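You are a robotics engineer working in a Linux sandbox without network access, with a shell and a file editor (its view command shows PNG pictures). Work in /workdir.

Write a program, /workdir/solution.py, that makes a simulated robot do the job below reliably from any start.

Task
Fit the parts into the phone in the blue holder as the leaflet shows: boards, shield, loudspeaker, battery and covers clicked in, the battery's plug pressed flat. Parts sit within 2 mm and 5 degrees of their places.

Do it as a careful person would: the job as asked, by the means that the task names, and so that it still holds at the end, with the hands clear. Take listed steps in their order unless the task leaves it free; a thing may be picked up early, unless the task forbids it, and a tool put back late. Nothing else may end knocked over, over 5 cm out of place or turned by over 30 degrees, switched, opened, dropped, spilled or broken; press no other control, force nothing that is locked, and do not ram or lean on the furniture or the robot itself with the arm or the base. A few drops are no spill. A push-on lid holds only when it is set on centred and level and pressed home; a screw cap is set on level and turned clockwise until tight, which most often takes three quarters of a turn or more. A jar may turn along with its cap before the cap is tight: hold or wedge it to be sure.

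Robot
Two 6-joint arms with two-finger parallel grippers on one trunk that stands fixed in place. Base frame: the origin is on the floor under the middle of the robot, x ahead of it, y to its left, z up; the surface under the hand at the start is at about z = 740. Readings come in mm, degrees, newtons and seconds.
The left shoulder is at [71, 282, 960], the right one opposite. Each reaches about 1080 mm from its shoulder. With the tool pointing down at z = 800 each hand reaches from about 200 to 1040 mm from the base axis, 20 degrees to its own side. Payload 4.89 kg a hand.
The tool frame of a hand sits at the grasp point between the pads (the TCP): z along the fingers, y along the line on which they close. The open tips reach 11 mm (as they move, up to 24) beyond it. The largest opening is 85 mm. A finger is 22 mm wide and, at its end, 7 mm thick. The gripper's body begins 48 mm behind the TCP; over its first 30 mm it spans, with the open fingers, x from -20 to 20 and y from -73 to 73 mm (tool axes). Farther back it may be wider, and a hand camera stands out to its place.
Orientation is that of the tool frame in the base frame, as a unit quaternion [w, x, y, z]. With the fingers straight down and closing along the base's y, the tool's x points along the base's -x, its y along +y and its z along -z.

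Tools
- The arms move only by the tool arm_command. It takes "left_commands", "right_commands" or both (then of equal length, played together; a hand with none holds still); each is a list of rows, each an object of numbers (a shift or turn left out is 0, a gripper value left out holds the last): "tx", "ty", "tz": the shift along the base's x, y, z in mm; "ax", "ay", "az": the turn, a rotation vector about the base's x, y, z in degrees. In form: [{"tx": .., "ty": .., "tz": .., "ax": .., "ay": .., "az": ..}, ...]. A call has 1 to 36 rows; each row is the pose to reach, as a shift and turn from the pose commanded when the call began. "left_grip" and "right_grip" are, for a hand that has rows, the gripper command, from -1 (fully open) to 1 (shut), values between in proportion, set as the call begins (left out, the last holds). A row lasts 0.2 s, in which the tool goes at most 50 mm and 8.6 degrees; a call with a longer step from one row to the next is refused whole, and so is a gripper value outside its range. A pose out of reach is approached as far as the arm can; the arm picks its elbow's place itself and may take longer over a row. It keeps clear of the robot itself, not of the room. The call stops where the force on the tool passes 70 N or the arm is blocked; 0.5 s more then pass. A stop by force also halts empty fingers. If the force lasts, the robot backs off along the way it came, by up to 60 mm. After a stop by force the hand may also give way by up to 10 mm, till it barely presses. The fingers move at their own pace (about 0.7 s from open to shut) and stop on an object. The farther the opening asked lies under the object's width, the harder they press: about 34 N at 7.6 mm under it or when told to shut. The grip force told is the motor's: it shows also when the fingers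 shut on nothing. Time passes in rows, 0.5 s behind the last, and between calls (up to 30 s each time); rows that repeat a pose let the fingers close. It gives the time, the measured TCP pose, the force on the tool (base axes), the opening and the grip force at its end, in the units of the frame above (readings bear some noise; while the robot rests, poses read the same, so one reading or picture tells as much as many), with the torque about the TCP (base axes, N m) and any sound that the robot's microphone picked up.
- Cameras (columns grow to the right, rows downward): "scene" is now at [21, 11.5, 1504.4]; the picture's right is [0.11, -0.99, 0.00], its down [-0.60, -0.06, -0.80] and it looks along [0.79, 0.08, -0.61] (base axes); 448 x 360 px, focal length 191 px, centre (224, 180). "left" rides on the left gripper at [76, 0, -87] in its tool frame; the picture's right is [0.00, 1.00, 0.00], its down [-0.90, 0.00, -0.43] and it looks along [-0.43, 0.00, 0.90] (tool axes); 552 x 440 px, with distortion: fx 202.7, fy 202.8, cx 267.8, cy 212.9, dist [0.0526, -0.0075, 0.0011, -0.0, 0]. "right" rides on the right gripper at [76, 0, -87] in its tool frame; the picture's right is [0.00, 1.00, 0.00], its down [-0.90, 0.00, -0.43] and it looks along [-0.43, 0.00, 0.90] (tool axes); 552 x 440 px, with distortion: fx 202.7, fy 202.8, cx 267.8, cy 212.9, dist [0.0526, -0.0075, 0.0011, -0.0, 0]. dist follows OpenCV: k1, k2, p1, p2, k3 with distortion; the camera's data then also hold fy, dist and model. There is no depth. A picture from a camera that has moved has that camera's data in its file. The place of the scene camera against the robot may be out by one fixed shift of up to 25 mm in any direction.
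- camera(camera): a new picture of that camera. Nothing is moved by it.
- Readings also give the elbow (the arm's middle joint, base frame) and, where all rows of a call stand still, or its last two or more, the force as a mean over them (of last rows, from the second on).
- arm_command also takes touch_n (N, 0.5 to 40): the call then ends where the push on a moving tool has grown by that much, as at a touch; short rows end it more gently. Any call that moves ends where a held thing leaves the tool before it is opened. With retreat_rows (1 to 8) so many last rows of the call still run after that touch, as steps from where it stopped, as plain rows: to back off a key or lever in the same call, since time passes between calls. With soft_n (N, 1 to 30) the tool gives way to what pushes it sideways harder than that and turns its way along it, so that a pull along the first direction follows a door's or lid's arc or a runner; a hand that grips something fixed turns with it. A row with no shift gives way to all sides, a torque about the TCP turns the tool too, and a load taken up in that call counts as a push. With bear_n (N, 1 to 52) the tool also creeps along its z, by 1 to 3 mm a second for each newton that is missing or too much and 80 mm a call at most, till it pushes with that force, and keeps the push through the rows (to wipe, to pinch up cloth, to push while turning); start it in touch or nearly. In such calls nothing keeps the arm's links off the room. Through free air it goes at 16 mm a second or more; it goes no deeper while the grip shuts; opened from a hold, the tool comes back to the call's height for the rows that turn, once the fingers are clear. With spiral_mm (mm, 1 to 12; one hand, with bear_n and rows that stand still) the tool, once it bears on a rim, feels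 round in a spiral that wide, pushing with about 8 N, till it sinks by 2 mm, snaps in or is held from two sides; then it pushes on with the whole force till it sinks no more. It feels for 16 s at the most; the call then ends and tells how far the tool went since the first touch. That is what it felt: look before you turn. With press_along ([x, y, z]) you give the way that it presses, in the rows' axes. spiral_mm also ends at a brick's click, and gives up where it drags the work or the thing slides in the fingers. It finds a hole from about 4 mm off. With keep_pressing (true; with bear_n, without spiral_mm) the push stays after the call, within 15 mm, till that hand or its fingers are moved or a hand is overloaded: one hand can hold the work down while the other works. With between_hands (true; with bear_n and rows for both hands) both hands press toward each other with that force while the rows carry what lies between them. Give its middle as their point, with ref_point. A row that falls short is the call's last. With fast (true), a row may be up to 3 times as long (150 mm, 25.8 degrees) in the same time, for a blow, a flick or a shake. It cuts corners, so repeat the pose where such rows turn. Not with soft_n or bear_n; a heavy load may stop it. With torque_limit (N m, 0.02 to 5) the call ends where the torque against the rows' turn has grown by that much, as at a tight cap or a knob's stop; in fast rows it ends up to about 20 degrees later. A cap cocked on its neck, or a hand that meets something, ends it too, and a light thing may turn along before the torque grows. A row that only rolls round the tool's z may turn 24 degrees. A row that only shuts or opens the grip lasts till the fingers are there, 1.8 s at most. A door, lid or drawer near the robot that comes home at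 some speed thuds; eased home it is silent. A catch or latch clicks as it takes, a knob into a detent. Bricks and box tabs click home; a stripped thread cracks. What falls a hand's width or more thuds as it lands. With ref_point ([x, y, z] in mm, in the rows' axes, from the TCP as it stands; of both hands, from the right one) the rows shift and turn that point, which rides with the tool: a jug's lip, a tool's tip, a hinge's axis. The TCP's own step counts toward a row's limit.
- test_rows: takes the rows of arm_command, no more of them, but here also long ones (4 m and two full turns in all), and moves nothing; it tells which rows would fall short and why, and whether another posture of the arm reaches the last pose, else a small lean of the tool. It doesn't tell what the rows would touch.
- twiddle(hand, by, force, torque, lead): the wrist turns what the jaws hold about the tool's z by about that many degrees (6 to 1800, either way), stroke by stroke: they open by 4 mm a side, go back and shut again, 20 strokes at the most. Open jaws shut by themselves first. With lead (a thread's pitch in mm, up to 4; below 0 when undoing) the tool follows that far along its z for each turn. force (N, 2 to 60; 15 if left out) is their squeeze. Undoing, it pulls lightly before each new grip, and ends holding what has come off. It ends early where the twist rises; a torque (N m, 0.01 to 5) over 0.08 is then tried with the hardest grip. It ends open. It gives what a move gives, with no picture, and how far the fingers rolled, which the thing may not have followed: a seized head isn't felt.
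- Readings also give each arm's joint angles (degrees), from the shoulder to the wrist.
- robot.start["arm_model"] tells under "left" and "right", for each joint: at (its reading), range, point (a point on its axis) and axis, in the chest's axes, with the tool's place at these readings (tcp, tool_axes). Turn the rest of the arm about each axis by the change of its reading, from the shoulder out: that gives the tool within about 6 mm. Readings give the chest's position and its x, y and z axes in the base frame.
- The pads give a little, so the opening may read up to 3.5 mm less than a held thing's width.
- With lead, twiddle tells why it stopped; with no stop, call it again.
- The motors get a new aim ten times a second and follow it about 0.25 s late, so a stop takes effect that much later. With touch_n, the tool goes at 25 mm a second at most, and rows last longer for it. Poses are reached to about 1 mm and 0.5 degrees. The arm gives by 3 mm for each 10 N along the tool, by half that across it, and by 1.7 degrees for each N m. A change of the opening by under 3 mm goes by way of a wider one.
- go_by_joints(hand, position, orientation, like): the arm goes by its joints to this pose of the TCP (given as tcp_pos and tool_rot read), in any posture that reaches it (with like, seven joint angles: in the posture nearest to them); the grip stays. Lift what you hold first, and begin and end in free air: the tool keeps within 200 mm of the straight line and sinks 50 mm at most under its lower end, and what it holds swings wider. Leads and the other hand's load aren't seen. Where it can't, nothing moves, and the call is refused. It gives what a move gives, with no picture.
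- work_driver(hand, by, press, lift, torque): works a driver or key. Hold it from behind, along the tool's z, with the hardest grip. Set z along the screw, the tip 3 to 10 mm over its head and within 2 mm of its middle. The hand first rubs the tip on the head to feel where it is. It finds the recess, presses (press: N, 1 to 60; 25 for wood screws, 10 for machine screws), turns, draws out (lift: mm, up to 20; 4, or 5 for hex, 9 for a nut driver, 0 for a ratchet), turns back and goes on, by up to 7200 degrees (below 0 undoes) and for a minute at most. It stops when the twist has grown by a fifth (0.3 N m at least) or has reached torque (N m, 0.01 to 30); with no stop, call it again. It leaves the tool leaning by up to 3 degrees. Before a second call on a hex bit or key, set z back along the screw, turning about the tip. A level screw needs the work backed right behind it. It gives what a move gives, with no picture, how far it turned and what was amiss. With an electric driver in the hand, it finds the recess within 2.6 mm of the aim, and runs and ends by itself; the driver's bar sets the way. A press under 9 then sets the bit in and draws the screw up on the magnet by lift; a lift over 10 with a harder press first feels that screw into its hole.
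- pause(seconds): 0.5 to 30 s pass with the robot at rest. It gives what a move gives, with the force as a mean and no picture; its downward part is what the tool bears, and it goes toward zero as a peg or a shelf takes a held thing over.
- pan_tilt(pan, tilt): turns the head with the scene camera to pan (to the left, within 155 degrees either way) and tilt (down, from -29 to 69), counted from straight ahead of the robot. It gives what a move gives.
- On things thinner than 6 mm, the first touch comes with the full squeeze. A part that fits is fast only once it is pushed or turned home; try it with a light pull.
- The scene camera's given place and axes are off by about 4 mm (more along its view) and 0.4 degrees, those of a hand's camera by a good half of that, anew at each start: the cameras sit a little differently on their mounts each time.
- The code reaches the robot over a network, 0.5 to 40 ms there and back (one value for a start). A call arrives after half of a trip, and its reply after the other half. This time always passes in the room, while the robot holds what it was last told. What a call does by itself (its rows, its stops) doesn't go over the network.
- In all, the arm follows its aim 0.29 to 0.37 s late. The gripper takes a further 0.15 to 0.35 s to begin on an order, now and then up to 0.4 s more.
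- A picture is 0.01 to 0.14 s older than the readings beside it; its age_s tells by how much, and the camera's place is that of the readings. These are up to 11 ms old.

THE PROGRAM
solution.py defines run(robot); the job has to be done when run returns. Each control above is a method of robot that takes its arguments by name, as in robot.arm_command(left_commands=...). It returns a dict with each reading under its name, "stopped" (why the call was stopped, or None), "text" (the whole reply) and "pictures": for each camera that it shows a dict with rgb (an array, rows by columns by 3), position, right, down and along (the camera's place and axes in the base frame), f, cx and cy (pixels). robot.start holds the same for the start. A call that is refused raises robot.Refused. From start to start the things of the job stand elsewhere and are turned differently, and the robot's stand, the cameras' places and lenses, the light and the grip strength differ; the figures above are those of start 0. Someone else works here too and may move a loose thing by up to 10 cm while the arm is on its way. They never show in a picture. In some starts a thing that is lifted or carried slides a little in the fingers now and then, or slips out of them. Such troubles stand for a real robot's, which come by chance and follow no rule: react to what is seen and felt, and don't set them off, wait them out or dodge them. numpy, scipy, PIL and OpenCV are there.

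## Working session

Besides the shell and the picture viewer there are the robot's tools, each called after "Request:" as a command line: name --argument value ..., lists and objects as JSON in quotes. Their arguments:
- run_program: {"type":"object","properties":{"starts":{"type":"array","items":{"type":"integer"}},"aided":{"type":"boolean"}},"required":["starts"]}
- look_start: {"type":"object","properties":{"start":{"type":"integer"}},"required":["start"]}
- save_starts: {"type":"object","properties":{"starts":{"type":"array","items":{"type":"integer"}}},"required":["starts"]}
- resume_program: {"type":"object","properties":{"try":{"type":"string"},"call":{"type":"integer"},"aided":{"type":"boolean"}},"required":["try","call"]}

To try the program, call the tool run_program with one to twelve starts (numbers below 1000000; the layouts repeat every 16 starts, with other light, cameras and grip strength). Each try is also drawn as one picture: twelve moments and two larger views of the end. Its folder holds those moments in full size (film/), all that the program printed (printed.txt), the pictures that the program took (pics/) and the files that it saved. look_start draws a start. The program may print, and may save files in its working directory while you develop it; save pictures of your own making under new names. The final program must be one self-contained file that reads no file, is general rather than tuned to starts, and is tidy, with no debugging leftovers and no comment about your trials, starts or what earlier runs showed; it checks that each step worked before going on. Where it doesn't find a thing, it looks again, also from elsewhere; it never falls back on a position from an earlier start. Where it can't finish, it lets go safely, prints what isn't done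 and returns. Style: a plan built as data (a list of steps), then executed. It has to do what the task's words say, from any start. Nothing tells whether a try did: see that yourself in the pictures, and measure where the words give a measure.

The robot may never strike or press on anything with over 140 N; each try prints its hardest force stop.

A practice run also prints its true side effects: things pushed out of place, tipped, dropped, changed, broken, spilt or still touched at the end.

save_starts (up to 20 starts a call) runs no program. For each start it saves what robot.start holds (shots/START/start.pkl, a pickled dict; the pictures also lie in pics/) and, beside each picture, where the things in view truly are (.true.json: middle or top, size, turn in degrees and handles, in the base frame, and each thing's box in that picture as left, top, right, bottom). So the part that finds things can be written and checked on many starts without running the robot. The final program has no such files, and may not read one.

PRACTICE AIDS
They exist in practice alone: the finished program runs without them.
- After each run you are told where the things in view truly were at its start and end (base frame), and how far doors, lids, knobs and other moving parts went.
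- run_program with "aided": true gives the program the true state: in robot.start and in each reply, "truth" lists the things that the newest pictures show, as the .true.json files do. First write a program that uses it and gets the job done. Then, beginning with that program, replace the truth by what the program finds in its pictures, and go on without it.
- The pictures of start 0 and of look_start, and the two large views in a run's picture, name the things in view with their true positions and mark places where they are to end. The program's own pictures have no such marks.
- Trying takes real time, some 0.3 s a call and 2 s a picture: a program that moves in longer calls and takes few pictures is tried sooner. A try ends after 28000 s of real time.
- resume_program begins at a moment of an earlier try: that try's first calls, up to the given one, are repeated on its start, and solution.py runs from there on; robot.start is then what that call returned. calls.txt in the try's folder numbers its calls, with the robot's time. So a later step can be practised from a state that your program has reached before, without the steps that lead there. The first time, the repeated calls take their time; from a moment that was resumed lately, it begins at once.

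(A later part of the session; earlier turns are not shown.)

Request:
run_program --starts '[200,201,202,203,204,205,206,207]'

```text
start 200: the program ran to its end; ended at 849 s after 542 calls; force stops 0; side effects: none; picture: runs/048_start200/film.png
truly, at the start (base frame, mm): main camera middle [654.0, 57.0, 755.0], turned -75.0 degrees; wide camera middle [704.0, 128.0, 755.0], turned -89.0 degrees; front camera middle [662.0, 0.0, 754.0], turned -77.0 degrees; earpiece middle [645.0, 119.0, 754.0], turned -86.0 degrees; vibration motor middle [792.0, 27.0, 754.0], turned -81.0 degrees; main board middle [713.0, 70.0, 754.0], turned -78.0 degrees; copper shield can middle [722.0, 9.0, 752.0], turned -85.0 degrees; charging board middle [786.0, -392.0, 754.0], turned -92.0 degrees; loudspeaker box middle [793.0, -338.0, 754.0], turned -103.0 degrees; yellow-edged phone battery middle [689.0, -362.0, 754.0], turned -95.0 degrees; main board cover middle [780.0, 107.0, 752.0], turned -84.0 degrees; steel heater tube middle [745.0, 255.0, 789.0], turned -90.0 degrees; knurled ring nut middle [670.0, 265.0, 747.0], turned -90.0 degrees; battery parts board middle [741.0, -387.0, 746.0], turned -97.0 degrees; new heater middle [805.0, 255.0, 782.0], turned -90.0 degrees; small parts board middle [725.0, 68.0, 746.0], turned -81.0 degrees
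truly, at the end (base frame, mm): main camera middle [790.0, -80.0, 756.0], turned -90.0 degrees; wide camera middle [789.0, -99.0, 756.0], turned -90.0 degrees; charging board middle [820.0, -216.0, 755.0], turned -90.0 degrees; loudspeaker box middle [793.0, -216.0, 756.0], turned -91.0 degrees; yellow-edged phone battery middle [815.0, -159.0, 755.0], turned -90.0 degrees; main board cover middle [823.0, -93.0, 757.0], turned -91.0 degrees; white antenna cover middle [827.0, -216.0, 757.0], turned -90.0 degrees; battery parts board middle [741.0, -387.0, 746.0], turned -97.0 degrees; knurled ring nut middle [670.0, 265.0, 747.0], turned -90.0 degrees; steel heater tube middle [745.0, 255.0, 789.0], turned -90.0 degrees; new heater middle [805.0, 255.0, 782.0], turned -90.0 degrees; red scrap tray middle [815.0, 575.0, 754.0], turned -87.0 degrees; heater stand middle [805.0, 255.0, 753.0], turned -90.0 degrees; burnt heater middle [865.0, 255.0, 782.0], turned -90.0 degrees
truly, parts that move: battery ribbon plug turns from 0 (shut) to 70 (open) degrees: 45 at the start, -2 to 45 on the way, -1.9 at the end
All parts are fitted and the plug is flat.

start 201: the program ran to its end; ended at 871 s after 554 calls; force stops 0; side effects: none; picture: runs/048_start201/film.png
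truly, at the start (base frame, mm): main camera middle [786.0, 235.0, 755.0], turned -74.0 degrees; wide camera middle [835.0, 306.0, 755.0], turned -88.0 degrees; earpiece middle [776.0, 296.0, 754.0], turned -85.0 degrees; main board middle [845.0, 249.0, 754.0], turned -77.0 degrees; copper shield can middle [856.0, 188.0, 752.0], turned -84.0 degrees; charging board middle [924.0, -224.0, 754.0], turned -72.0 degrees; loudspeaker box middle [911.0, -171.0, 754.0], turned -83.0 degrees; yellow-edged phone battery middle [823.0, -230.0, 754.0], turned -75.0 degrees; main board cover middle [911.0, 287.0, 752.0], turned -83.0 degrees; white antenna cover middle [938.0, -281.0, 752.0], turned -73.0 degrees; steel heater tube middle [845.0, 405.0, 789.0], turned -90.0 degrees; knurled ring nut middle [770.0, 415.0, 747.0], turned -90.0 degrees; new heater middle [905.0, 405.0, 782.0], turned -90.0 degrees; small parts board middle [857.0, 247.0, 746.0], turned -80.0 degrees; heater stand middle [905.0, 405.0, 753.0], turned -90.0 degrees; burnt heater middle [965.0, 405.0, 782.0], turned -90.0 degrees
truly, at the end (base frame, mm): main camera middle [889.0, 70.0, 756.0], turned -90.0 degrees; wide camera middle [889.0, 51.0, 756.0], turned -89.0 degrees; charging board middle [920.0, -66.0, 755.0], turned -90.0 degrees; loudspeaker box middle [893.0, -66.0, 756.0], turned -91.0 degrees; yellow-edged phone battery middle [915.0, -9.0, 755.0], turned -90.0 degrees; main board cover middle [923.0, 57.0, 757.0], turned -90.0 degrees; white antenna cover middle [927.0, -66.0, 757.0], turned -89.0 degrees; knurled ring nut middle [770.0, 415.0, 747.0], turned -90.0 degrees; steel heater tube middle [845.0, 405.0, 789.0], turned -90.0 degrees; heater stand middle [905.0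, 405.0, 753.0], turned -90.0 degrees; small parts board middle [857.0, 247.0, 746.0], turned -80.0 degrees
truly, parts that move: battery ribbon plug turns from 0 (shut) to 70 (open) degrees: 45 at the start, -2 to 45 on the way, -1.3 at the end
All parts are fitted and the plug is flat.

start 202: the program ran to its end; ended at 907 s after 568 calls; force stops 0; side effects: none; picture: runs/048_start202/film.png
truly, at the start (base frame, mm): main camera middle [769.0, 143.0, 755.0], turned -86.0 degrees; wide camera middle [831.0, 203.0, 755.0], turned -100.0 degrees; earpiece middle [771.0, 205.0, 754.0], turned -97.0 degrees; main board middle [829.0, 145.0, 754.0], turned -89.0 degrees; copper shield can middle [828.0, 83.0, 752.0], turned -96.0 degrees; charging board middle [861.0, -338.0, 754.0], turned -74.0 degrees; loudspeaker box middle [850.0, -284.0, 754.0], turned -85.0 degrees; yellow-edged phone battery middle [759.0, -339.0, 754.0], turned -77.0 degrees; main board cover middle [902.0, 169.0, 752.0], turned -95.0 degrees; white antenna cover middle [872.0, -395.0, 752.0], turned -75.0 degrees; steel heater tube middle [795.0, 305.0, 789.0], turned -90.0 degrees; knurled ring nut middle [720.0, 315.0, 747.0], turned -90.0 degrees; new heater middle [855.0, 305.0, 782.0], turned -90.0 degrees; battery parts board middle [816.0, -347.0, 746.0], turned -79.0 degrees; small parts board middle [841.0, 141.0, 746.0], turned -92.0 degrees; heater stand middle [855.0, 305.0, 753.0], turned -90.0 degrees
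truly, at the end (base frame, mm): main camera middle [839.0, -30.0, 756.0], turned -91.0 degrees; wide camera middle [839.0, -49.0, 756.0], turned -90.0 degrees; charging board middle [870.0, -166.0, 755.0], turned -91.0 degrees; loudspeaker box middle [843.0, -166.0, 756.0], turned -90.0 degrees; yellow-edged phone battery middle [865.0, -109.0, 755.0], turned -90.0 degrees; main board cover middle [873.0, -43.0, 757.0], turned -89.0 degrees; white antenna cover middle [877.0, -166.0, 757.0], turned -89.0 degrees; knurled ring nut middle [720.0, 315.0, 747.0], turned -90.0 degrees; steel heater tube middle [795.0, 305.0, 789.0], turned -90.0 degrees; battery parts board middle [816.0, -347.0, 746.0], turned -79.0 degrees; heater stand middle [855.0, 305.0, 753.0], turned -90.0 degrees; red scrap tray middle [865.0, 625.0, 754.0], turned -87.0 degrees
truly, parts that move: battery ribbon plug turns from 0 (shut) to 70 (open) degrees: 45 at the start, -2 to 45 on the way, 0.6 at the end
All parts are fitted and the plug is flat.

start 203: the program ran to its end; ended at 925 s after 572 calls; force stops 0; side effects: none; picture: runs/048_start203/film.png
truly, at the start (base frame, mm): main camera middle [660.0, 156.0, 755.0], turned -90.0 degrees; wide camera middle [726.0, 212.0, 755.0], turned -104.0 degrees; front camera middle [654.0, 99.0, 754.0], turned -92.0 degrees; earpiece middle [666.0, 218.0, 754.0], turned -101.0 degrees; main board middle [720.0, 154.0, 754.0], turned -93.0 degrees; copper shield can middle [714.0, 93.0, 752.0], turned -100.0 degrees; charging board middle [772.0, -348.0, 754.0], turned -65.0 degrees; loudspeaker box middle [753.0, -296.0, 754.0], turned -76.0 degrees; yellow-edged phone battery middle [672.0, -365.0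, 754.0], turned -68.0 degrees; main board cover middle [794.0, 173.0, 752.0], turned -99.0 degrees; steel heater tube middle [695.0, 305.0, 789.0], turned -90.0 degrees; knurled ring nut middle [620.0, 315.0, 747.0], turned -90.0 degrees; new heater middle [755.0, 305.0, 782.0], turned -90.0 degrees; heater stand middle [755.0, 305.0, 753.0], turned -90.0 degrees; burnt heater middle [815.0, 305.0, 782.0], turned -90.0 degrees; small parts board middle [732.0, 149.0, 746.0], turned -96.0 degrees
truly, at the end (base frame, mm): main camera middle [739.0, -30.0, 756.0], turned -90.0 degrees; wide camera middle [738.0, -49.0, 756.0], turned -90.0 degrees; charging board middle [770.0, -166.0, 755.0], turned -90.0 degrees; loudspeaker box middle [743.0, -166.0, 756.0], turned -90.0 degrees; yellow-edged phone battery middle [765.0, -109.0, 755.0], turned -90.0 degrees; main board cover middle [773.0, -43.0, 757.0], turned -90.0 degrees; white antenna cover middle [777.0, -166.0, 757.0], turned -90.0 degrees; knurled ring nut middle [620.0, 315.0, 747.0], turned -90.0 degrees; steel heater tube middle [695.0, 305.0, 789.0], turned -90.0 degrees; battery parts board middle [730.0, -363.0, 746.0], turned -70.0 degrees; new heater middle [755.0, 305.0, 782.0], turned -90.0 degrees; heater stand middle [755.0, 305.0, 753.0], turned -90.0 degrees; red scrap tray middle [765.0, 625.0, 754.0], turned -87.0 degrees; purple cloth middle [785.0, -678.0, 761.0], its own corners [[711.0, -632.0, 747.0], [776.0, -696.0, 740.0], [742.0, -727.0, 758.0], [811.0, -587.0, 742.0]], 24% lying open; small parts board middle [732.0, 149.0, 746.0], turned -96.0 degrees
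truly, parts that move: battery ribbon plug turns from 0 (shut) to 70 (open) degrees: 45 at the start, -2 to 45 on the way, -2 at the end
All parts are fitted and the plug is flat.

start 204: the program ran to its end; ended at 915 s after 595 calls; force stops 0; side effects: none; picture: runs/048_start204/film.png
truly, at the start (base frame, mm): main camera middle [674.0, 314.0, 755.0], turned -102.0 degrees; wide camera middle [750.0, 355.0, 755.0], turned -116.0 degrees; front camera middle [657.0, 259.0, 754.0], turned -104.0 degrees; earpiece middle [693.0, 373.0, 754.0], turned -113.0 degrees; vibration motor middle [785.0, 226.0, 754.0], turned -108.0 degrees; main board middle [733.0, 300.0, 754.0], turned -105.0 degrees; copper shield can middle [714.0, 240.0, 752.0], turned -112.0 degrees; charging board middle [790.0, -182.0, 754.0], turned -68.0 degrees; loudspeaker box middle [773.0, -129.0, 754.0], turned -79.0 degrees; yellow-edged phone battery middle [689.0, -195.0, 754.0], turned -71.0 degrees; main board cover middle [809.0, 303.0, 752.0], turned -111.0 degrees; white antenna cover middle [807.0, -237.0, 752.0], turned -69.0 degrees; battery parts board middle [747.0, -195.0, 746.0], turned -73.0 degrees; empty phone frame middle [765.0, 50.0, 754.0], turned -90.0 degrees; steel heater tube middle [695.0, 455.0, 789.0], turned -90.0 degrees; knurled ring nut middle [620.0, 465.0, 747.0], turned -90.0 degrees
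truly, at the end (base frame, mm): main camera middle [739.0, 120.0, 756.0], turned -90.0 degrees; wide camera middle [739.0, 101.0, 756.0], turned -91.0 degrees; charging board middle [770.0, -16.0, 755.0], turned -91.0 degrees; loudspeaker box middle [743.0, -16.0, 756.0], turned -90.0 degrees; yellow-edged phone battery middle [765.0, 41.0, 755.0], turned -90.0 degrees; main board cover middle [773.0, 107.0, 757.0], turned -90.0 degrees; white antenna cover middle [777.0, -16.0, 757.0], turned -91.0 degrees; steel heater tube middle [695.0, 455.0, 789.0], turned -90.0 degrees; knurled ring nut middle [620.0, 465.0, 747.0], turned -90.0 degrees; new heater middle [755.0, 455.0, 782.0], turned -90.0 degrees; heater stand middle [755.0, 455.0, 753.0], turned -90.0 degrees; burnt heater middle [815.0, 455.0, 782.0], turned -90.0 degrees; purple cloth middle [785.0, -528.0, 761.0], its own corners [[711.0, -482.0, 747.0], [776.0, -546.0, 740.0], [742.0, -577.0, 758.0], [811.0, -437.0, 742.0]], 24% lying open; small parts board middle [743.0, 292.0, 746.0], turned -108.0 degrees; battery parts board middle [747.0, -195.0, 746.0], turned -73.0 degrees
truly, parts that move: battery ribbon plug turns from 0 (shut) to 70 (open) degrees: 45 at the start, -2 to 45 on the way, -2 at the end
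All parts are fitted and the plug is flat.

start 205: the program ran to its end; ended at 890 s after 538 calls; force stops 0; side effects: none; picture: runs/048_start205/film.png
truly, at the start (base frame, mm): main camera middle [619.0, 261.0, 755.0], turned -103.0 degrees; wide camera middle [696.0, 300.0, 755.0], turned -117.0 degrees; front camera middle [601.0, 206.0, 754.0], turned -105.0 degrees; earpiece middle [639.0, 320.0, 754.0], turned -114.0 degrees; vibration motor middle [729.0, 171.0, 754.0], turned -109.0 degrees; main board middle [678.0, 245.0, 754.0], turned -106.0 degrees; copper shield can middle [658.0, 187.0, 752.0], turned -113.0 degrees; charging board middle [751.0, -238.0, 754.0], turned -83.0 degrees; loudspeaker box middle [749.0, -183.0, 754.0], turned -94.0 degrees; yellow-edged phone battery middle [651.0, -223.0, 754.0], turned -86.0 degrees; main board cover middle [754.0, 247.0, 752.0], turned -112.0 degrees; white antenna cover middle [754.0, -296.0, 752.0], turned -84.0 degrees; steel heater tube middle [695.0, 405.0, 789.0], turned -90.0 degrees; knurled ring nut middle [620.0, 415.0, 747.0], turned -90.0 degrees; new heater middle [755.0, 405.0, 782.0], turned -90.0 degrees; heater stand middle [755.0, 405.0, 753.0], turned -90.0 degrees
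truly, at the end (base frame, mm): main camera middle [739.0, 70.0, 756.0], turned -89.0 degrees; wide camera middle [739.0, 51.0, 756.0], turned -90.0 degrees; charging board middle [770.0, -66.0, 755.0], turned -90.0 degrees; loudspeaker box middle [743.0, -66.0, 756.0], turned -91.0 degrees; yellow-edged phone battery middle [765.0, -9.0, 755.0], turned -90.0 degrees; main board cover middle [773.0, 57.0, 757.0], turned -90.0 degrees; white antenna cover middle [777.0, -66.0, 757.0], turned -90.0 degrees; steel heater tube middle [695.0, 405.0, 789.0], turned -90.0 degrees; knurled ring nut middle [620.0, 415.0, 747.0], turned -90.0 degrees; new heater middle [755.0, 405.0, 782.0], turned -90.0 degrees; heater stand middle [755.0, 405.0, 753.0], turned -90.0 degrees; burnt heater middle [815.0, 405.0, 782.0], turned -90.0 degrees; small parts board middle [688.0, 238.0, 746.0], turned -109.0 degrees; battery parts board middle [706.0, -239.0, 746.0], turned -88.0 degrees; purple cloth middle [785.0, -578.0, 761.0], its own corners [[711.0, -532.0, 747.0], [776.0, -596.0, 740.0], [742.0, -627.0, 758.0], [811.0, -487.0, 742.0]], 24% lying open; red scrap tray middle [765.0, 725.0, 754.0], turned -87.0 degrees
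truly, parts that move: battery ribbon plug turns from 0 (shut) to 70 (open) degrees: 45 at the start, -2 to 45 on the way, -1.5 at the end
All parts are fitted and the plug is flat.

start 206: the program ran to its end; ended at 956 s after 605 calls; force stops 0; side effects: none; picture: runs/048_start206/film.png
truly, at the start (base frame, mm): main camera middle [736.0, 245.0, 755.0], turned -74.0 degrees; wide camera middle [784.0, 317.0, 755.0], turned -88.0 degrees; earpiece middle [725.0, 306.0, 754.0], turned -85.0 degrees; main board middle [794.0, 260.0, 754.0], turned -77.0 degrees; copper shield can middle [805.0, 199.0, 752.0], turned -84.0 degrees; charging board middle [871.0, -185.0, 754.0], turned -86.0 degrees; loudspeaker box middle [872.0, -130.0, 754.0], turned -97.0 degrees; yellow-edged phone battery middle [771.0, -165.0, 754.0], turned -89.0 degrees; main board cover middle [861.0, 298.0, 752.0], turned -83.0 degrees; white antenna cover middle [870.0, -243.0, 752.0], turned -87.0 degrees; steel heater tube middle [795.0, 455.0, 789.0], turned -90.0 degrees; knurled ring nut middle [720.0, 465.0, 747.0], turned -90.0 degrees; new heater middle [855.0, 455.0, 782.0], turned -90.0 degrees; heater stand middle [855.0, 455.0, 753.0], turned -90.0 degrees; battery parts board middle [826.0, -184.0, 746.0], turned -91.0 degrees; burnt heater middle [915.0, 455.0, 782.0], turned -90.0 degrees
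truly, at the end (base frame, mm): main camera middle [839.0, 120.0, 756.0], turned -90.0 degrees; wide camera middle [839.0, 101.0, 756.0], turned -90.0 degrees; charging board middle [870.0, -16.0, 755.0], turned -90.0 degrees; loudspeaker box middle [843.0, -16.0, 756.0], turned -89.0 degrees; yellow-edged phone battery middle [865.0, 41.0, 755.0], turned -90.0 degrees; main board cover middle [873.0, 107.0, 757.0], turned -91.0 degrees; white antenna cover middle [877.0, -16.0, 757.0], turned -90.0 degrees; knurled ring nut middle [720.0, 465.0, 747.0], turned -90.0 degrees; steel heater tube middle [795.0, 455.0, 789.0], turned -90.0 degrees; heater stand middle [855.0, 455.0, 753.0], turned -90.0 degrees; small parts board middle [807.0, 258.0, 746.0], turned -80.0 degrees; purple cloth middle [885.0, -528.0, 761.0], its own corners [[811.0, -482.0, 747.0], [876.0, -546.0, 740.0], [842.0, -577.0, 758.0], [911.0, -437.0, 742.0]], 24% lying open
truly, parts that move: battery ribbon plug turns from 0 (shut) to 70 (open) degrees: 45 at the start, -2 to 45 on the way, -2 at the end
The main board cover: it left the fingers. Looking again.
All parts are fitted and the plug is flat.

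start 207: the program ran to its end; ended at 1027 s after 651 calls; force stops 0; side effects: none; picture: runs/048_start207/film.png
truly, at the start (base frame, mm): main camera middle [730.0, 223.0, 755.0], turned -82.0 degrees; wide camera middle [788.0, 288.0, 755.0], turned -96.0 degrees; front camera middle [732.0, 166.0, 754.0], turned -84.0 degrees; earpiece middle [728.0, 285.0, 754.0], turned -93.0 degrees; vibration motor middle [864.0, 178.0, 754.0], turned -88.0 degrees; main board middle [790.0, 230.0, 754.0], turned -85.0 degrees; copper shield can middle [792.0, 168.0, 752.0], turned -92.0 degrees; charging board middle [800.0, -263.0, 754.0], turned -91.0 degrees; loudspeaker box middle [805.0, -208.0, 754.0], turned -102.0 degrees; yellow-edged phone battery middle [702.0, -234.0, 754.0], turned -94.0 degrees; main board cover middle [861.0, 258.0, 752.0], turned -91.0 degrees; white antenna cover middle [793.0, -320.0, 752.0], turned -92.0 degrees; battery ribbon plug middle [713.0, -188.0, 761.0], turned to 45.0 degrees (shut 0.0, open 70.0); battery parts board middle [755.0, -258.0, 746.0], turned -96.0 degrees; empty phone frame middle [815.0, 0.0, 754.0], turned -90.0 degrees; steel heater tube middle [745.0, 405.0, 789.0], turned -90.0 degrees
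truly, at the end (base frame, mm): main camera middle [790.0, 71.0, 756.0], turned -90.0 degrees; wide camera middle [790.0, 52.0, 756.0], turned -90.0 degrees; charging board middle [820.0, -66.0, 755.0], turned -90.0 degrees; loudspeaker box middle [793.0, -66.0, 756.0], turned -90.0 degrees; yellow-edged phone battery middle [815.0, -9.0, 755.0], turned -90.0 degrees; main board cover middle [823.0, 57.0, 757.0], turned -90.0 degrees; white antenna cover middle [827.0, -66.0, 757.0], turned -90.0 degrees; knurled ring nut middle [670.0, 415.0, 747.0], turned -90.0 degrees; steel heater tube middle [745.0, 405.0, 789.0], turned -90.0 degrees; new heater middle [805.0, 405.0, 782.0], turned -90.0 degrees; heater stand middle [805.0, 405.0, 753.0], turned -90.0 degrees; battery parts board middle [755.0, -258.0, 746.0], turned -96.0 degrees; burnt heater middle [865.0, 405.0, 782.0], turned -90.0 degrees; purple cloth middle [835.0, -578.0, 761.0], its own corners [[761.0, -532.0, 747.0], [826.0, -596.0, 740.0], [792.0, -627.0, 758.0], [861.0, -487.0, 742.0]], 24% lying open; small parts board middle [802.0, 226.0, 746.0], turned -88.0 degrees
truly, parts that move: battery ribbon plug turns from 0 (shut) to 70 (open) degrees: 45 at the start, -2 to 45 on the way, -2 at the end
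The yellow-edged phone battery: the fingers did not close on it. Looking again.
All parts are fitted and the plug is flat.
```

```bash
cd /workdir && python3 vf.py 048 2>&1 | tail -20; timeout 550 python3 vf5.py 048 2>&1 | tail -40
```

```text
200 | copper 0.7mm +0.1 | front  0.5mm -3.7 | earpie 0.5mm +0.1 | main b 0.6mm -1.4 | vibrat 0.7mm -0.0
201 | copper 0.1mm +0.3 | front  1.0mm -2.4 | earpie 0.2mm -0.1 | main b 0.4mm -1.2 | vibrat 0.2mm +0.0
202 | copper 0.5mm -0.1 | front  0.4mm -0.9 | earpie 0.4mm +0.7 | main b 0.7mm -1.5 | vibrat 0.7mm -0.0
203 | copper 0.4mm -0.0 | front  0.4mm -3.0 | earpie 0.8mm +0.2 | main b 0.3mm -2.0 | vibrat 0.4mm -0.0
204 | copper 0.4mm +0.4 | front  0.7mm -1.6 | earpie 0.3mm +0.1 | main b 0.6mm -2.1 | vibrat 0.3mm +0.0
205 | copper 0.3mm +0.9 | front  0.4mm +0.8 | earpie 0.2mm +0.3 | main b 0.4mm -1.3 | vibrat 0.5mm +0.0
206 | copper 0.3mm +0.9 | front  0.5mm -1.8 | earpie 0.0mm -0.5 | main b 0.6mm -1.1 | vibrat 0.1mm -0.0
207 | copper 0.2mm +0.4 | front  0.3mm -1.3 | earpie 0.5mm -0.0 | main b 0.4mm -0.8 | vibrat 0.3mm +0.0
```

```bash
cd /workdir && sed -n 521,1000p solution.py
```

```text
def spot(views, part, planes, half, count, blur):
    """The likeliest poses of a part that lies on one of some parallel planes, the best first."""
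    pitch = float(np.clip(part.body.length / 16, 0.7 * blur, 2))
    points = grid(np.add(half, np.hypot(*part.body[2:4]) / 2 + 2), pitch)
    yaws = np.arange(0, part.period or 1, 7.5 if part.body.width > 30 else 15)
    scores = np.array([likeness(plan_view(views, plane @ shift(z=(part.body.face + part.top) / 2), points),
                                part.blocks, yaws, pitch, float(np.hypot(blur, 0.5 * pitch))) for plane in planes])
    border = (len(points) - scores.shape[2]) // 2
    points, best, found = points[border:-border, border:-border], scores.max((0, 1)), []
    for _ in range(count):
        row, column = np.unravel_index(best.argmax(), best.shape)
        level, yaw = np.unravel_index(scores[..., row, column].argmax(), scores.shape[:2])
        found.append((best[row, column], planes[level] @ shift(*points[row, column]) @ turn(z=yaws[yaw])))
        best[norm(points - points[row, column], axis=2) < max(8, part.body.length / 2)] = -np.inf
    return found


def refine(views, part, start, stiffness=0.0):
    """Slides a part in its own plane till it matches: its likeness, less some for the way, and its pose."""
    pose = fit(views, part.blocks, start, FLAT if part.period else (0, 1), (1,))[0]
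    return spot(views, part, [pose], 0, 1, 0.8)[0][0] - stiffness * norm(gap(start, pose)[:2]) ** 2, pose


def locate(views, part, point, heights):
    """Finds a part that lies near a point, level or aslant: its likeness, its pose, and its pose if level."""
    def spotted(slant):
        return spot(views, part, [shift(point[0], point[1], z) @ slant for z in heights], 14, 1, 0.8)[0]

    def best_fit(starts, free):
        fits = [fit(views, part.blocks, start, free + (5,) * bool(part.period), (1,)) for start in starts]
        return max(((match, spot(views, part, [pose], 0, 1, 0.8)[0][0], pose) for pose, match in fits),
                   key=lambda found: found[0] + found[1])

    level = best_fit([spotted(np.eye(4))[1]], (0, 1, 2))
    aslant = best_fit([level[2]], (0, 1, 2, 3, 4))
    if aslant[0] > 1.04 * level[0] or level[1] < 0.1:
        slants = sorted((spotted(turn(*np.multiply(way, angle))) for angle in (15, 35)
                         for way in ((1, 0), (0, 1), (-1, 0), (0, -1))), key=lambda found: -found[0])
        aslant = best_fit([aslant[2], slants[0][1], slants[1][1]], (0, 1, 2, 3, 4))
    _, score, pose = aslant if aslant[0] > 1.13 * level[0] or aslant[1] > level[1] + 0.08 else level
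    return score, pose, level[2]


def changes(before, after, plane, points):
    """How much each point of a plane looks unlike it did before, whatever the light."""
    old, new = (plan_view(views, plane, points) for views in (before, after))
    seen = cv2.erode(np.uint8((old * new).any(2)), np.ones((15, 15), np.uint8))
    old, new = np.log(old + 20), np.log(new + 20)
    new -= cv2.GaussianBlur(np.clip(new - old, -0.2, 0.2), (0, 0), 12)
    return seen * np.maximum(new - cv2.dilate(old, None), cv2.erode(old, None) - new).clip(0).sum(2)


def patches(views, plane, half, belongs):
    """The rectangles round the larger patches of some colour on a plane: pose, length and width."""
    points = grid(half, 2)
    mask = belongs(*plan_view(views, plane, points).transpose(2, 0, 1)).astype(np.uint8)
    mask = cv2.morphologyEx(mask, cv2.MORPH_OPEN, np.ones((3, 3), np.uint8))
    for contour in cv2.findContours(mask, cv2.RETR_EXTERNAL, cv2.CHAIN_APPROX_SIMPLE)[0]:
        corners = points[contour[:, 0, 1], contour[:, 0, 0], :2].astype(np.float32)
        middle, sides, angle = cv2.minAreaRect(corners)
        if min(sides) > 60:
            yield plane @ shift(*middle) @ turn(z=angle + 90 * (sides[0] < sides[1])), max(sides), min(sides)


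# ---------------------------------------------------------------- the hands

ARM_SPAN = 803.0        # shoulder to wrist, with the elbow still a little bent
STEEPEST = 42           # the lean at which the hand camera still clears the bench
CLEAR_HEIGHT = BENCH_HEIGHT + 33        # fingertips at this height pass over the work
ROW_KEYS = ("tx", "ty", "tz", "ax", "ay", "az")


class Trouble(Exception):
    """A step did not work out."""


class Slip(Trouble):
    """A part has left the fingers."""


def pointing(lean=0.0):
    """The tool's turn with the fingers down, closing along y and leaning out along x."""
    return turn(y=180 - lean)


@lru_cache(maxsize=None)
def finger_points(opening, stroke=0):
    """Points on the ends and backs of the fingers while they open by a stroke, in the tool's axes."""
    across = np.linspace(-PAD - 0.3, PAD + 0.3, 13)
    section = [(y, 0) for y in np.linspace(0, 7.5 + stroke / 2, 7)] + [(9.5 + stroke / 2, 7), (12 + stroke / 2, 14)]
    return np.array([(x, side * (opening / 2 + y), tip_length(opening) - back)
                     for x, side, (y, back) in product(across, (-1, 1), section)])


class Hand:
    """One arm with its gripper and its camera."""

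    def __init__(self, robot, side):
        self.robot, self.side, self.reply = robot, side, robot.start
        self.outward = 1 if side == "left" else -1
        self.root = np.add(robot.start["chest position"], robot.start["arm_model"][side]["point"][0])
        self.aim = self.pose
        self.mount, self.blur, self.cast = MOUNT, 1.0, 1.0
        self.camera_offsets, self.sounds = [], ""

    def reading(self, name):
        return np.array(self.reply[f"{self.side}_{name}"], float)

    @property
    def pose(self):
        w, x, y, z = self.reading("tool_rot")
        return frame(self.reading("tcp_pos"), Rotation.from_quat((x, y, z, w)).as_matrix())

    @property
    def opening(self):
        return float(self.reading("grip_width"))

    @property
    def holding(self):
        return self.opening > 2 and self.reading("gripper_force") > 1.5

    def stretch(self, pose):
        """The distance from shoulder to wrist that a pose of the tool asks for."""
        wrist = pose[:3, 3] - 242 * pose[:3, 2] - self.root
        swing = np.arctan2(wrist[1], wrist[0]) + self.outward * np.arcsin(min(1, 134 / norm(wrist[:2])))
        hinge = np.array([-np.sin(swing), np.cos(swing), 0])
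        link = np.cross(pose[:3, 2], hinge)
        wrist -= 100 * link / norm(link)
        return norm(wrist - hinge * (wrist @ hinge))

    def reaches(self, pose):
        """Whether the tool can get to a pose from above, with its camera not on the far side."""
        return (pose[0, 0] < 0.2 and abs(pose[1, 2]) < 0.4 and -0.4 < -pose[2, 0] < np.sin(np.radians(STEEPEST + 1))
                and max(self.stretch(pose), self.stretch(up(pose, 25))) < ARM_SPAN)

    def over(self, site, opening, least_lean=0):
        """The pose that has the near corners of the fingertips at a site, leaning as reach demands."""
        for lean in range(least_lean, STEEPEST + 1, 2):
            pose = site @ pointing(lean) @ shift(-PAD, 0, -tip_length(opening))
            if self.reaches(pose):
                return pose
        return None

    def towards(self, site, opening, least_lean=0, spin=0):
        """A pose to look from: over a site, or as near to it as the arm gets with a slight lean."""
        for back in range(0, 500, 4):
            pose = (site @ shift(-back) @ pointing(least_lean + min(back, 48) / 2) @ turn(z=spin)
                    @ shift(0, 0, -tip_length(opening)))
            if self.stretch(pose) < ARM_SPAN:
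                return pose
        raise Trouble("a place to look from is out of reach")

    def play(self, poses, opening=None, **options):
        """Runs through poses, one a row. Tells whether a touch that was asked for ended them."""
        if opening is not None:
            options[f"{self.side}_grip"] = float(np.clip(1 - 2 * opening / WIDEST, -1, 1))
        for first in range(0, len(poses), 36):
            batch = poses[first:first + 36]
            rows = [dict(zip(ROW_KEYS, map(float, gap(self.aim, pose)))) for pose in batch]
            self.reply = self.robot.arm_command(**{f"{self.side}_commands": rows}, **options)
            self.sounds += self.reply.get("heard") or ""
            stopped = self.reply["stopped"] or ""
            if "as was asked" in stopped:
                way = gap(self.aim, batch[-1])
                done = gap(self.aim, self.pose)[:3] @ way[:3] / (way[:3] @ way[:3] + 1e-9)
                self.aim = moved(self.aim, way * done)
                return True
            if stopped or "out of reach" in self.reply["text"]:
                self.aim = self.pose
                if "left the tool" in stopped:
                    raise Slip("it left the fingers")
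                raise Trouble(stopped.split(";")[0] or "a pose was out of reach")
            self.aim = batch[-1]
        return False

    def move(self, *stops, step=35.0, rest=0, **options):
        """Goes through poses in straight lines, then rests for some rows."""
        poses, laden = [], self.holding
        for start, end in zip((self.aim,) + stops, stops):
            way = gap(start, end)
            if moved(start, way / 2)[0, 0] > 0.5:       # the wrist cannot turn round by the far side
                way[3:] *= 1 - 360 / norm(way[3:])
            rows = int(max(1, np.ceil(norm(way[:3]) / step), np.ceil(norm(way[3:]) / 8)))
            poses += [moved(start, way * (i + 1) / rows) for i in range(rows)]
        try:
            return self.play(poses + [stops[-1]] * rest, **options)
        except Slip:
            if laden:
                raise
        return self.move(*stops, step=step, rest=rest, **options)      # that was late word of an earlier slip

    def trim(self, share):
        """Rows count from the commanded pose, which creeps; this draws its estimate to the measured one."""
        self.aim = moved(self.aim, gap(self.aim, self.pose) * share)

    def travel(self, pose, opening, rest=3):
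        """Takes the empty hand to a pose, over the top of the work."""
        def raised(tool):
            return up(tool, max(0, CLEAR_HEIGHT - carry(tool, finger_points(0))[:, 2].min()))

        if norm(gap(self.aim, raised(self.aim))) > 1:
            self.move(raised(self.aim), step=10)
        self.move(raised(pose), pose, opening=opening, rest=rest)
        self.trim(0.15)

    def touch(self, pose, force=2.0):
        """Goes slowly towards a pose. Tells whether it met something on the way."""
        return self.move(pose, step=0.7, touch_n=force)

    def ease_off(self, contact):
        """Ends a push so slowly that it does not jolt the work, then lifts the fingers."""
        self.move(up(contact, 2), step=0.5)
        self.move(up(contact, 12), step=3)

    def set_opening(self, opening, rest=4):
        self.play([self.aim] * rest, opening)

    def settle(self, target, tolerance, hop=(1.5, 1.5, 2)):
        """Brings the fingertips to a pose, within tolerances along the pads, across them and in height.

        The joints stick at small steps, so the hand hops there.
        """
        tip, axes = (0, 0, tip_length(self.opening)), turn(z=yaw_of(target))[:3, :3]
        for tries in range(15):
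            miss = (carry(target, tip) - carry(self.pose, tip)) @ axes
            if np.all(np.abs(miss) <= np.add(tolerance, 0.02 * tries)) or norm(self.reading("wrist_force")) > 4:
                return
            self.trim(0.2)
            self.play([shift(*hop) @ target, target, target])

    def hover(self, target, opening, tolerance):
        """Takes the empty hand to just over a pose."""
        self.travel(up(target, 14), opening)
        self.move(up(target, 6), step=4, rest=1)
        self.settle(up(target, 6), tolerance)

    def park(self):
        rise = float(np.clip(BENCH_HEIGHT + 180 - self.aim[2, 3], 0, 140))
        self.move(shift(-0.1 * rise, 0, 0.3 * rise) @ self.aim, shift(-0.6 * rise, 0, rise) @ self.aim,
                  shift(540, 440 * self.outward, BENCH_HEIGHT + 250) @ pointing(), step=45)

    def look(self):
        """Takes a picture. The tool's pose is the mean of its reading and of the camera's."""
        picture = self.robot.camera(camera=self.side)["pictures"][self.side]
        axes = Rotation.from_matrix(np.c_[picture["right"], picture["down"], picture["along"]])
        apart = gap(self.pose, frame(picture["position"], axes.as_matrix()) @ inv(MOUNT))
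        self.camera_offsets.append(apart[:3].copy())
        apart[:3] -= np.median(self.camera_offsets, 0)
        return View(picture, moved(self.pose, apart / 2), self.opening, self.mount, self.blur, self.cast)

    def look_from(self, pose, opening=WIDEST):
        self.travel(pose, opening)
        return self.look()


# ---------------------------------------------------------------- choosing grips and ways

class Relief:
    """The heights of things on the bench, one for each square millimetre."""
    ORIGIN = (300, -700)

    def __init__(self, things):
        self.heights = np.full((1400, 900), BENCH_HEIGHT, np.float32)
        for pose, blocks in things:
            for block in blocks:
                corners = self.cells(carry(pose, np.insert(outline(block), 2, block.face, 1)))
                cv2.fillConvexPoly(self.heights, corners, float(pose[2, 3] + block.face))

    def cells(self, points):
        return np.clip(np.round(points[..., :2] - self.ORIGIN), 0, (899, 1399)).astype(np.int32)

    def under(self, points, values=None):
        cells = self.cells(points)
        return (self.heights if values is None else values)[cells[..., 1], cells[..., 0]]

    def rise(self, points):
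        """How far points have to rise to be clear of everything."""
        return float((self.under(points) - points[..., 2]).max())

    def way(self, start, end, corners, part):
        """Of the ways round some corners, the one with the least under it: its corner and height."""
        def highest(heights, deep, wide):
            return cv2.dilate(heights, np.ones((int(wide), int(deep)), np.uint8))

        def cost(points):
            return self.under(points, clutter).mean() * norm(points[-1] - points[0])

        deep, wide = part.body.width + 4, part.body.length + 24
        steps_beside, steps_ahead = (np.float32(np.abs(slope) > 1) for slope in np.gradient(self.heights))
        clutter = highest(steps_beside, deep, wide) + 0.3 * highest(steps_ahead, deep, wide) + 0.05
        legs = min((np.linspace([start, corner], [corner, end], 100, axis=1) for corner in corners),
                   key=lambda pair: cost(pair[0]) + cost(pair[1]))
        return legs[1, 0], float(self.under(legs, highest(self.heights, deep + 40, wide + 20)).max())


Grip = namedtuple("Grip", "cost tool side span depth")      # the tool's pose is in the part's axes
Grasp = namedtuple("Grasp", "cost hand tool grip grounded goal")    # the goal is where it takes the part
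Push = namedtuple("Push", "cost hand tool end grounded")
ROOM = 6                # how much wider than a part the fingers are as they come down


@lru_cache(maxsize=None)
def grips(part):
    """The ways to hold a part by two opposite sides."""
    body, found = part.body, []
    depth = min(body.face - body.base + 1, 3.9)
    for side in range(0, 360, 90 if part.period else 30):
        span, width = part.extent(side)
        for lean, aside in product(range(-40, 61, 2), (0, -0.16, 0.16, -0.32, 0.32) if width > 20 else (0,)):
            near = 1 if lean >= 0 else -1
            corner = aside * width - near * min(PAD, 0.6 / max(np.tan(np.radians(abs(lean))), 1e-6))
            tool = (turn(z=side) @ shift(0, corner, body.face - depth) @ turn(z=90)
                    @ pointing(lean) @ shift(-near * PAD, 0, -tip_length(span)))
            found.append(Grip(max(lean / 20, -lean / 8) + 5 * abs(aside), tool, side, span, depth))
    return found


@lru_cache(maxsize=None)
def pushers():
    """The ways to push along -x with the shut fingertips, their leading edge at the origin; with costs."""
    found = []
    for heading, lean in product(range(0, 360, 90), range(0, STEEPEST + 1, 6)):
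        tool = turn(z=heading) @ pointing(lean)
        points = carry(tool, finger_points(0))
        low = points[points[:, 2] < points[:, 2].min() + 1.3]
        overhang = 40 / lean if heading == 180 and lean else 0
        found.append((lean / 40 + overhang, shift(-low[:, 0].min(), -low[:, 1].mean(), -low[:, 2].min()) @ tool))
    return found


@dataclass
class Planner:
    """Chooses how to get at one part, wherever it lies."""
    part: Part
    hands: list             # the handier one first
    relief: Relief
    home: np.ndarray
    spare: np.ndarray       # open ground on which the part can be turned and gripped anew
    tried: list             # the tool's poses in earlier attempts

    def staleness(self, tool):
        return 3 * sum(norm((other - tool) * (40, 40, 40, 1)) < 9 for other in self.tried)

    def grasp(self, pose):
        """The best way to take the part home, or else to the spare place."""
        choices = []
        for grip in grips(self.part):
            tool = pose @ grip.tool
            rise = self.relief.rise(carry(tool, finger_points(grip.span + 2, ROOM - 2)))
            bite = grip.depth - max(0, rise)
            if bite < 0.9:
                continue
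            rides_up = rise > 0.5 and abs(grip.tool[2, 0]) < 0.15
            cost = (grip.cost + max(0, rise - 1.1) + 10 * max(0, 1.7 - bite) + 2 * rides_up
                    + 10 * abs(tool[2, 1]) + 1 + tool[0, 0] + self.staleness(tool))
            for rank, hand in enumerate(self.hands):
                grasp = Grasp(cost + rank, hand, up(tool, max(0, rise)), grip, rise > -0.5, self.home)
                crosswise = abs(wrap(grip.side, self.part.period or 30)) / 45
                choices += [grasp._replace(cost=grasp.cost + crosswise),
                            grasp._replace(cost=grasp.cost + 4, goal=self.spare)]
        for grasp in sorted(choices, key=lambda choice: choice.cost):
            if grasp.hand.reaches(grasp.tool):
                homeward = grasp.goal is self.home
                yaws = range(0, 360, homeward and self.part.period or 15)
                for yaw in sorted(yaws, key=lambda yaw: abs(wrap(yaw + homeward * grasp.grip.side))):
                    if grasp.hand.reaches(grasp.goal @ turn(z=yaw) @ grasp.grip.tool):
                        return grasp._replace(goal=grasp.goal @ turn(z=yaw))
        return None

    def push(self, pose, goal, beyond=0.7):
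        """The best way to push a side of the part in, a little beyond where it would be at a goal."""
        body, choices = self.part.body, []
        depth = min(body.face - body.base + 0.5, 3)
        for side, share in product(range(0, 360, 90), (0, -0.35, 0.35)):
            span, width = self.part.extent(side)
            wall, aside = goal @ turn(z=side) @ shift(span / 2), share * max(width, 13)
            edge = carry(inv(wall) @ pose @ turn(z=side),
                         [(span / 2, y, body.face) for y in (aside, -width / 2, width / 2)])
            if edge[0, 0] < -0.4:
                continue
            sweep = np.outer(np.arange(0, edge[:, 0].max() + 4.5, 1.5), wall[:3, 0])
            for cost, pusher in pushers():
                end = wall @ shift(-beyond, edge[0, 1], edge[0, 2] - depth) @ pusher
                if not any(hand.reaches(end) for hand in self.hands):
                    continue
                rise = self.relief.rise(carry(end, finger_points(0)) + sweep[:, None])
                bite, end = depth - max(0, rise), up(end, max(0, rise))
                start = shift(*sweep[-1]) @ end
                need = min(edge[0, 0], 4) - 8 * pose[:3, 2] @ wall[:3, 0]
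                cost = (cost + abs(share)) / 2 + 3 * max(0, 1.4 - bite) + 4 - need + self.staleness(start)
                choices += [Push(cost + rank, hand, start, end, rise > -0.5) for rank, hand in enumerate(self.hands)
                            if bite > 0.4 and hand.reaches(start) and hand.reaches(end)]
        return min(choices, key=lambda choice: choice.cost, default=None)

    def slid(self, pose, goal):
        """How the part will lie once pushed to a goal: level on even ground, else as it lies now."""
        underside = carry(goal, self.part.underside)
        if tilt_of(pose) > 1 and np.ptp(self.relief.under(underside)) > 2:
            return frame(goal[:3, 3], pose[:3, :3])
        return up(goal, min(0.5, self.relief.rise(underside)))

    def freeing(self, pose):
        """Pushes that slide the part on, never uphill, each with the cost of the grasp that follows it."""
        level = shift(*pose[:3, 3]) @ turn(z=yaw_of(pose))
        for side in range(0, 360, 90):
            span, width = self.part.extent(side)
            way = (level @ turn(z=side))[:3, 0]
            front = carry(pose @ turn(z=side), [(span / 2 - 1, y, self.part.body.base)
                                                for y in np.linspace(1.5 - width / 2, width / 2 - 1.5, 20)])
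            lowest = front[:, 2].max()
            for length in range(2, 48, 2):
                ground = self.relief.under(front + length * way).max()
                if ground > lowest + 1.2:
                    break
                lowest = min(lowest, ground)
                if length in (4, 8, 14, 22, 32, 46):
                    goal = shift(*length * way) @ level
                    push = self.push(pose, goal)
                    if push and gap(push.tool, push.end)[:3] @ way > 1:
                        grasp = self.grasp(self.slid(pose, goal))
                        then = grasp.cost + length / 15 if grasp else 30 - length / 15
                        yield push._replace(cost=push.cost + 2 + then)

    def by_corners(self, pose):
        """Ways to get the part away from a wall by its corners, as if it were a box square to the phone."""
        twist = wrap(yaw_of(inv(self.home) @ pose), 90)
        length, width = np.ptp(outline(self.part.body) @ turn(z=twist)[:2, :2], axis=0)
        box = replace(self.part, blocks=(self.part.body._replace(length=length, width=width),), period=180)
        planner, pose = replace(self, part=box, home=self.spare @ turn(z=90)), pose @ turn(z=-twist)
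        return [move._replace(cost=move.cost + 3) for move in (planner.grasp(pose), *planner.freeing(pose)) if move]

    def best(self, pose):
        """What to do next about a part that is not at its place: a grasp or a push."""
        seen = inv(self.home) @ pose
        choices = [self.grasp(pose)]
        if norm(seen[:2, 3]) < 9 and abs(yaw_of(seen)) < 15:
            push = self.push(pose, self.home, 0.7 if self.part.clicks else 1.5)
            choices.append(push and push._replace(cost=push.cost - 4))
        if all(choice is None or choice.cost > 3.5 for choice in choices):
            choices += self.freeing(pose)
        if all(choice is None or choice.cost > 7 for choice in choices):
            choices += self.by_corners(pose)
        if not any(choices):
            raise Trouble("it lies where the fingers cannot get at it")
        return min(filter(None, choices), key=lambda choice: choice.cost)


# ---------------------------------------------------------------- the job

SURE, LIKELY, MARGIN = 0.22, 0.08, 0.08     # likenesses
ATTEMPTS = 24
WORK_AREA = (180, 350)          # half its depth and half its width
LOOKOUTS = ((760, 0), (850, -60), (650, 0), (760, 250), (760, -250))
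STATIONS = ((-50, -30), (20, 70), (-70, 170), (-60, 290), (40, 210))    # ahead of and beside the phone
CALIBRATION = ((0, 0, 70), (-75, 0, 30), (-25, 22, 35), (25, 0, 30), (75, 0, 30))   # spin, lean, height
ROLL = shift(0, WIDEST / 2, tip_length(WIDEST)) @ turn(x=4) @ shift(0, -WIDEST / 2, -tip_length(WIDEST))

Sighting = namedtuple("Sighting", "likeness stance pose")


class Job:
    """What is known about the bench, and the steps that work on it."""

    def __init__(self, robot):
        self.hands = [Hand(robot, "left"), Hand(robot, "right")]
        self.hand = None
        self.holder = None      # the pose of the holder and of the phone in it
        self.overview = {}      # each hand's views of the bench before anything went astray
        self.boards = []
        self.posts = {}         # where each part lay at first
        self.waiting = {}       # the parts that are still there
        self.last_seen = None   # where the part being fitted is thought to be
        self.fitted = []

    def use(self, hand):
        """Makes a hand the one at work, with the other one out of the way."""
        if hand is not self.hand:
            self.hand = None
```

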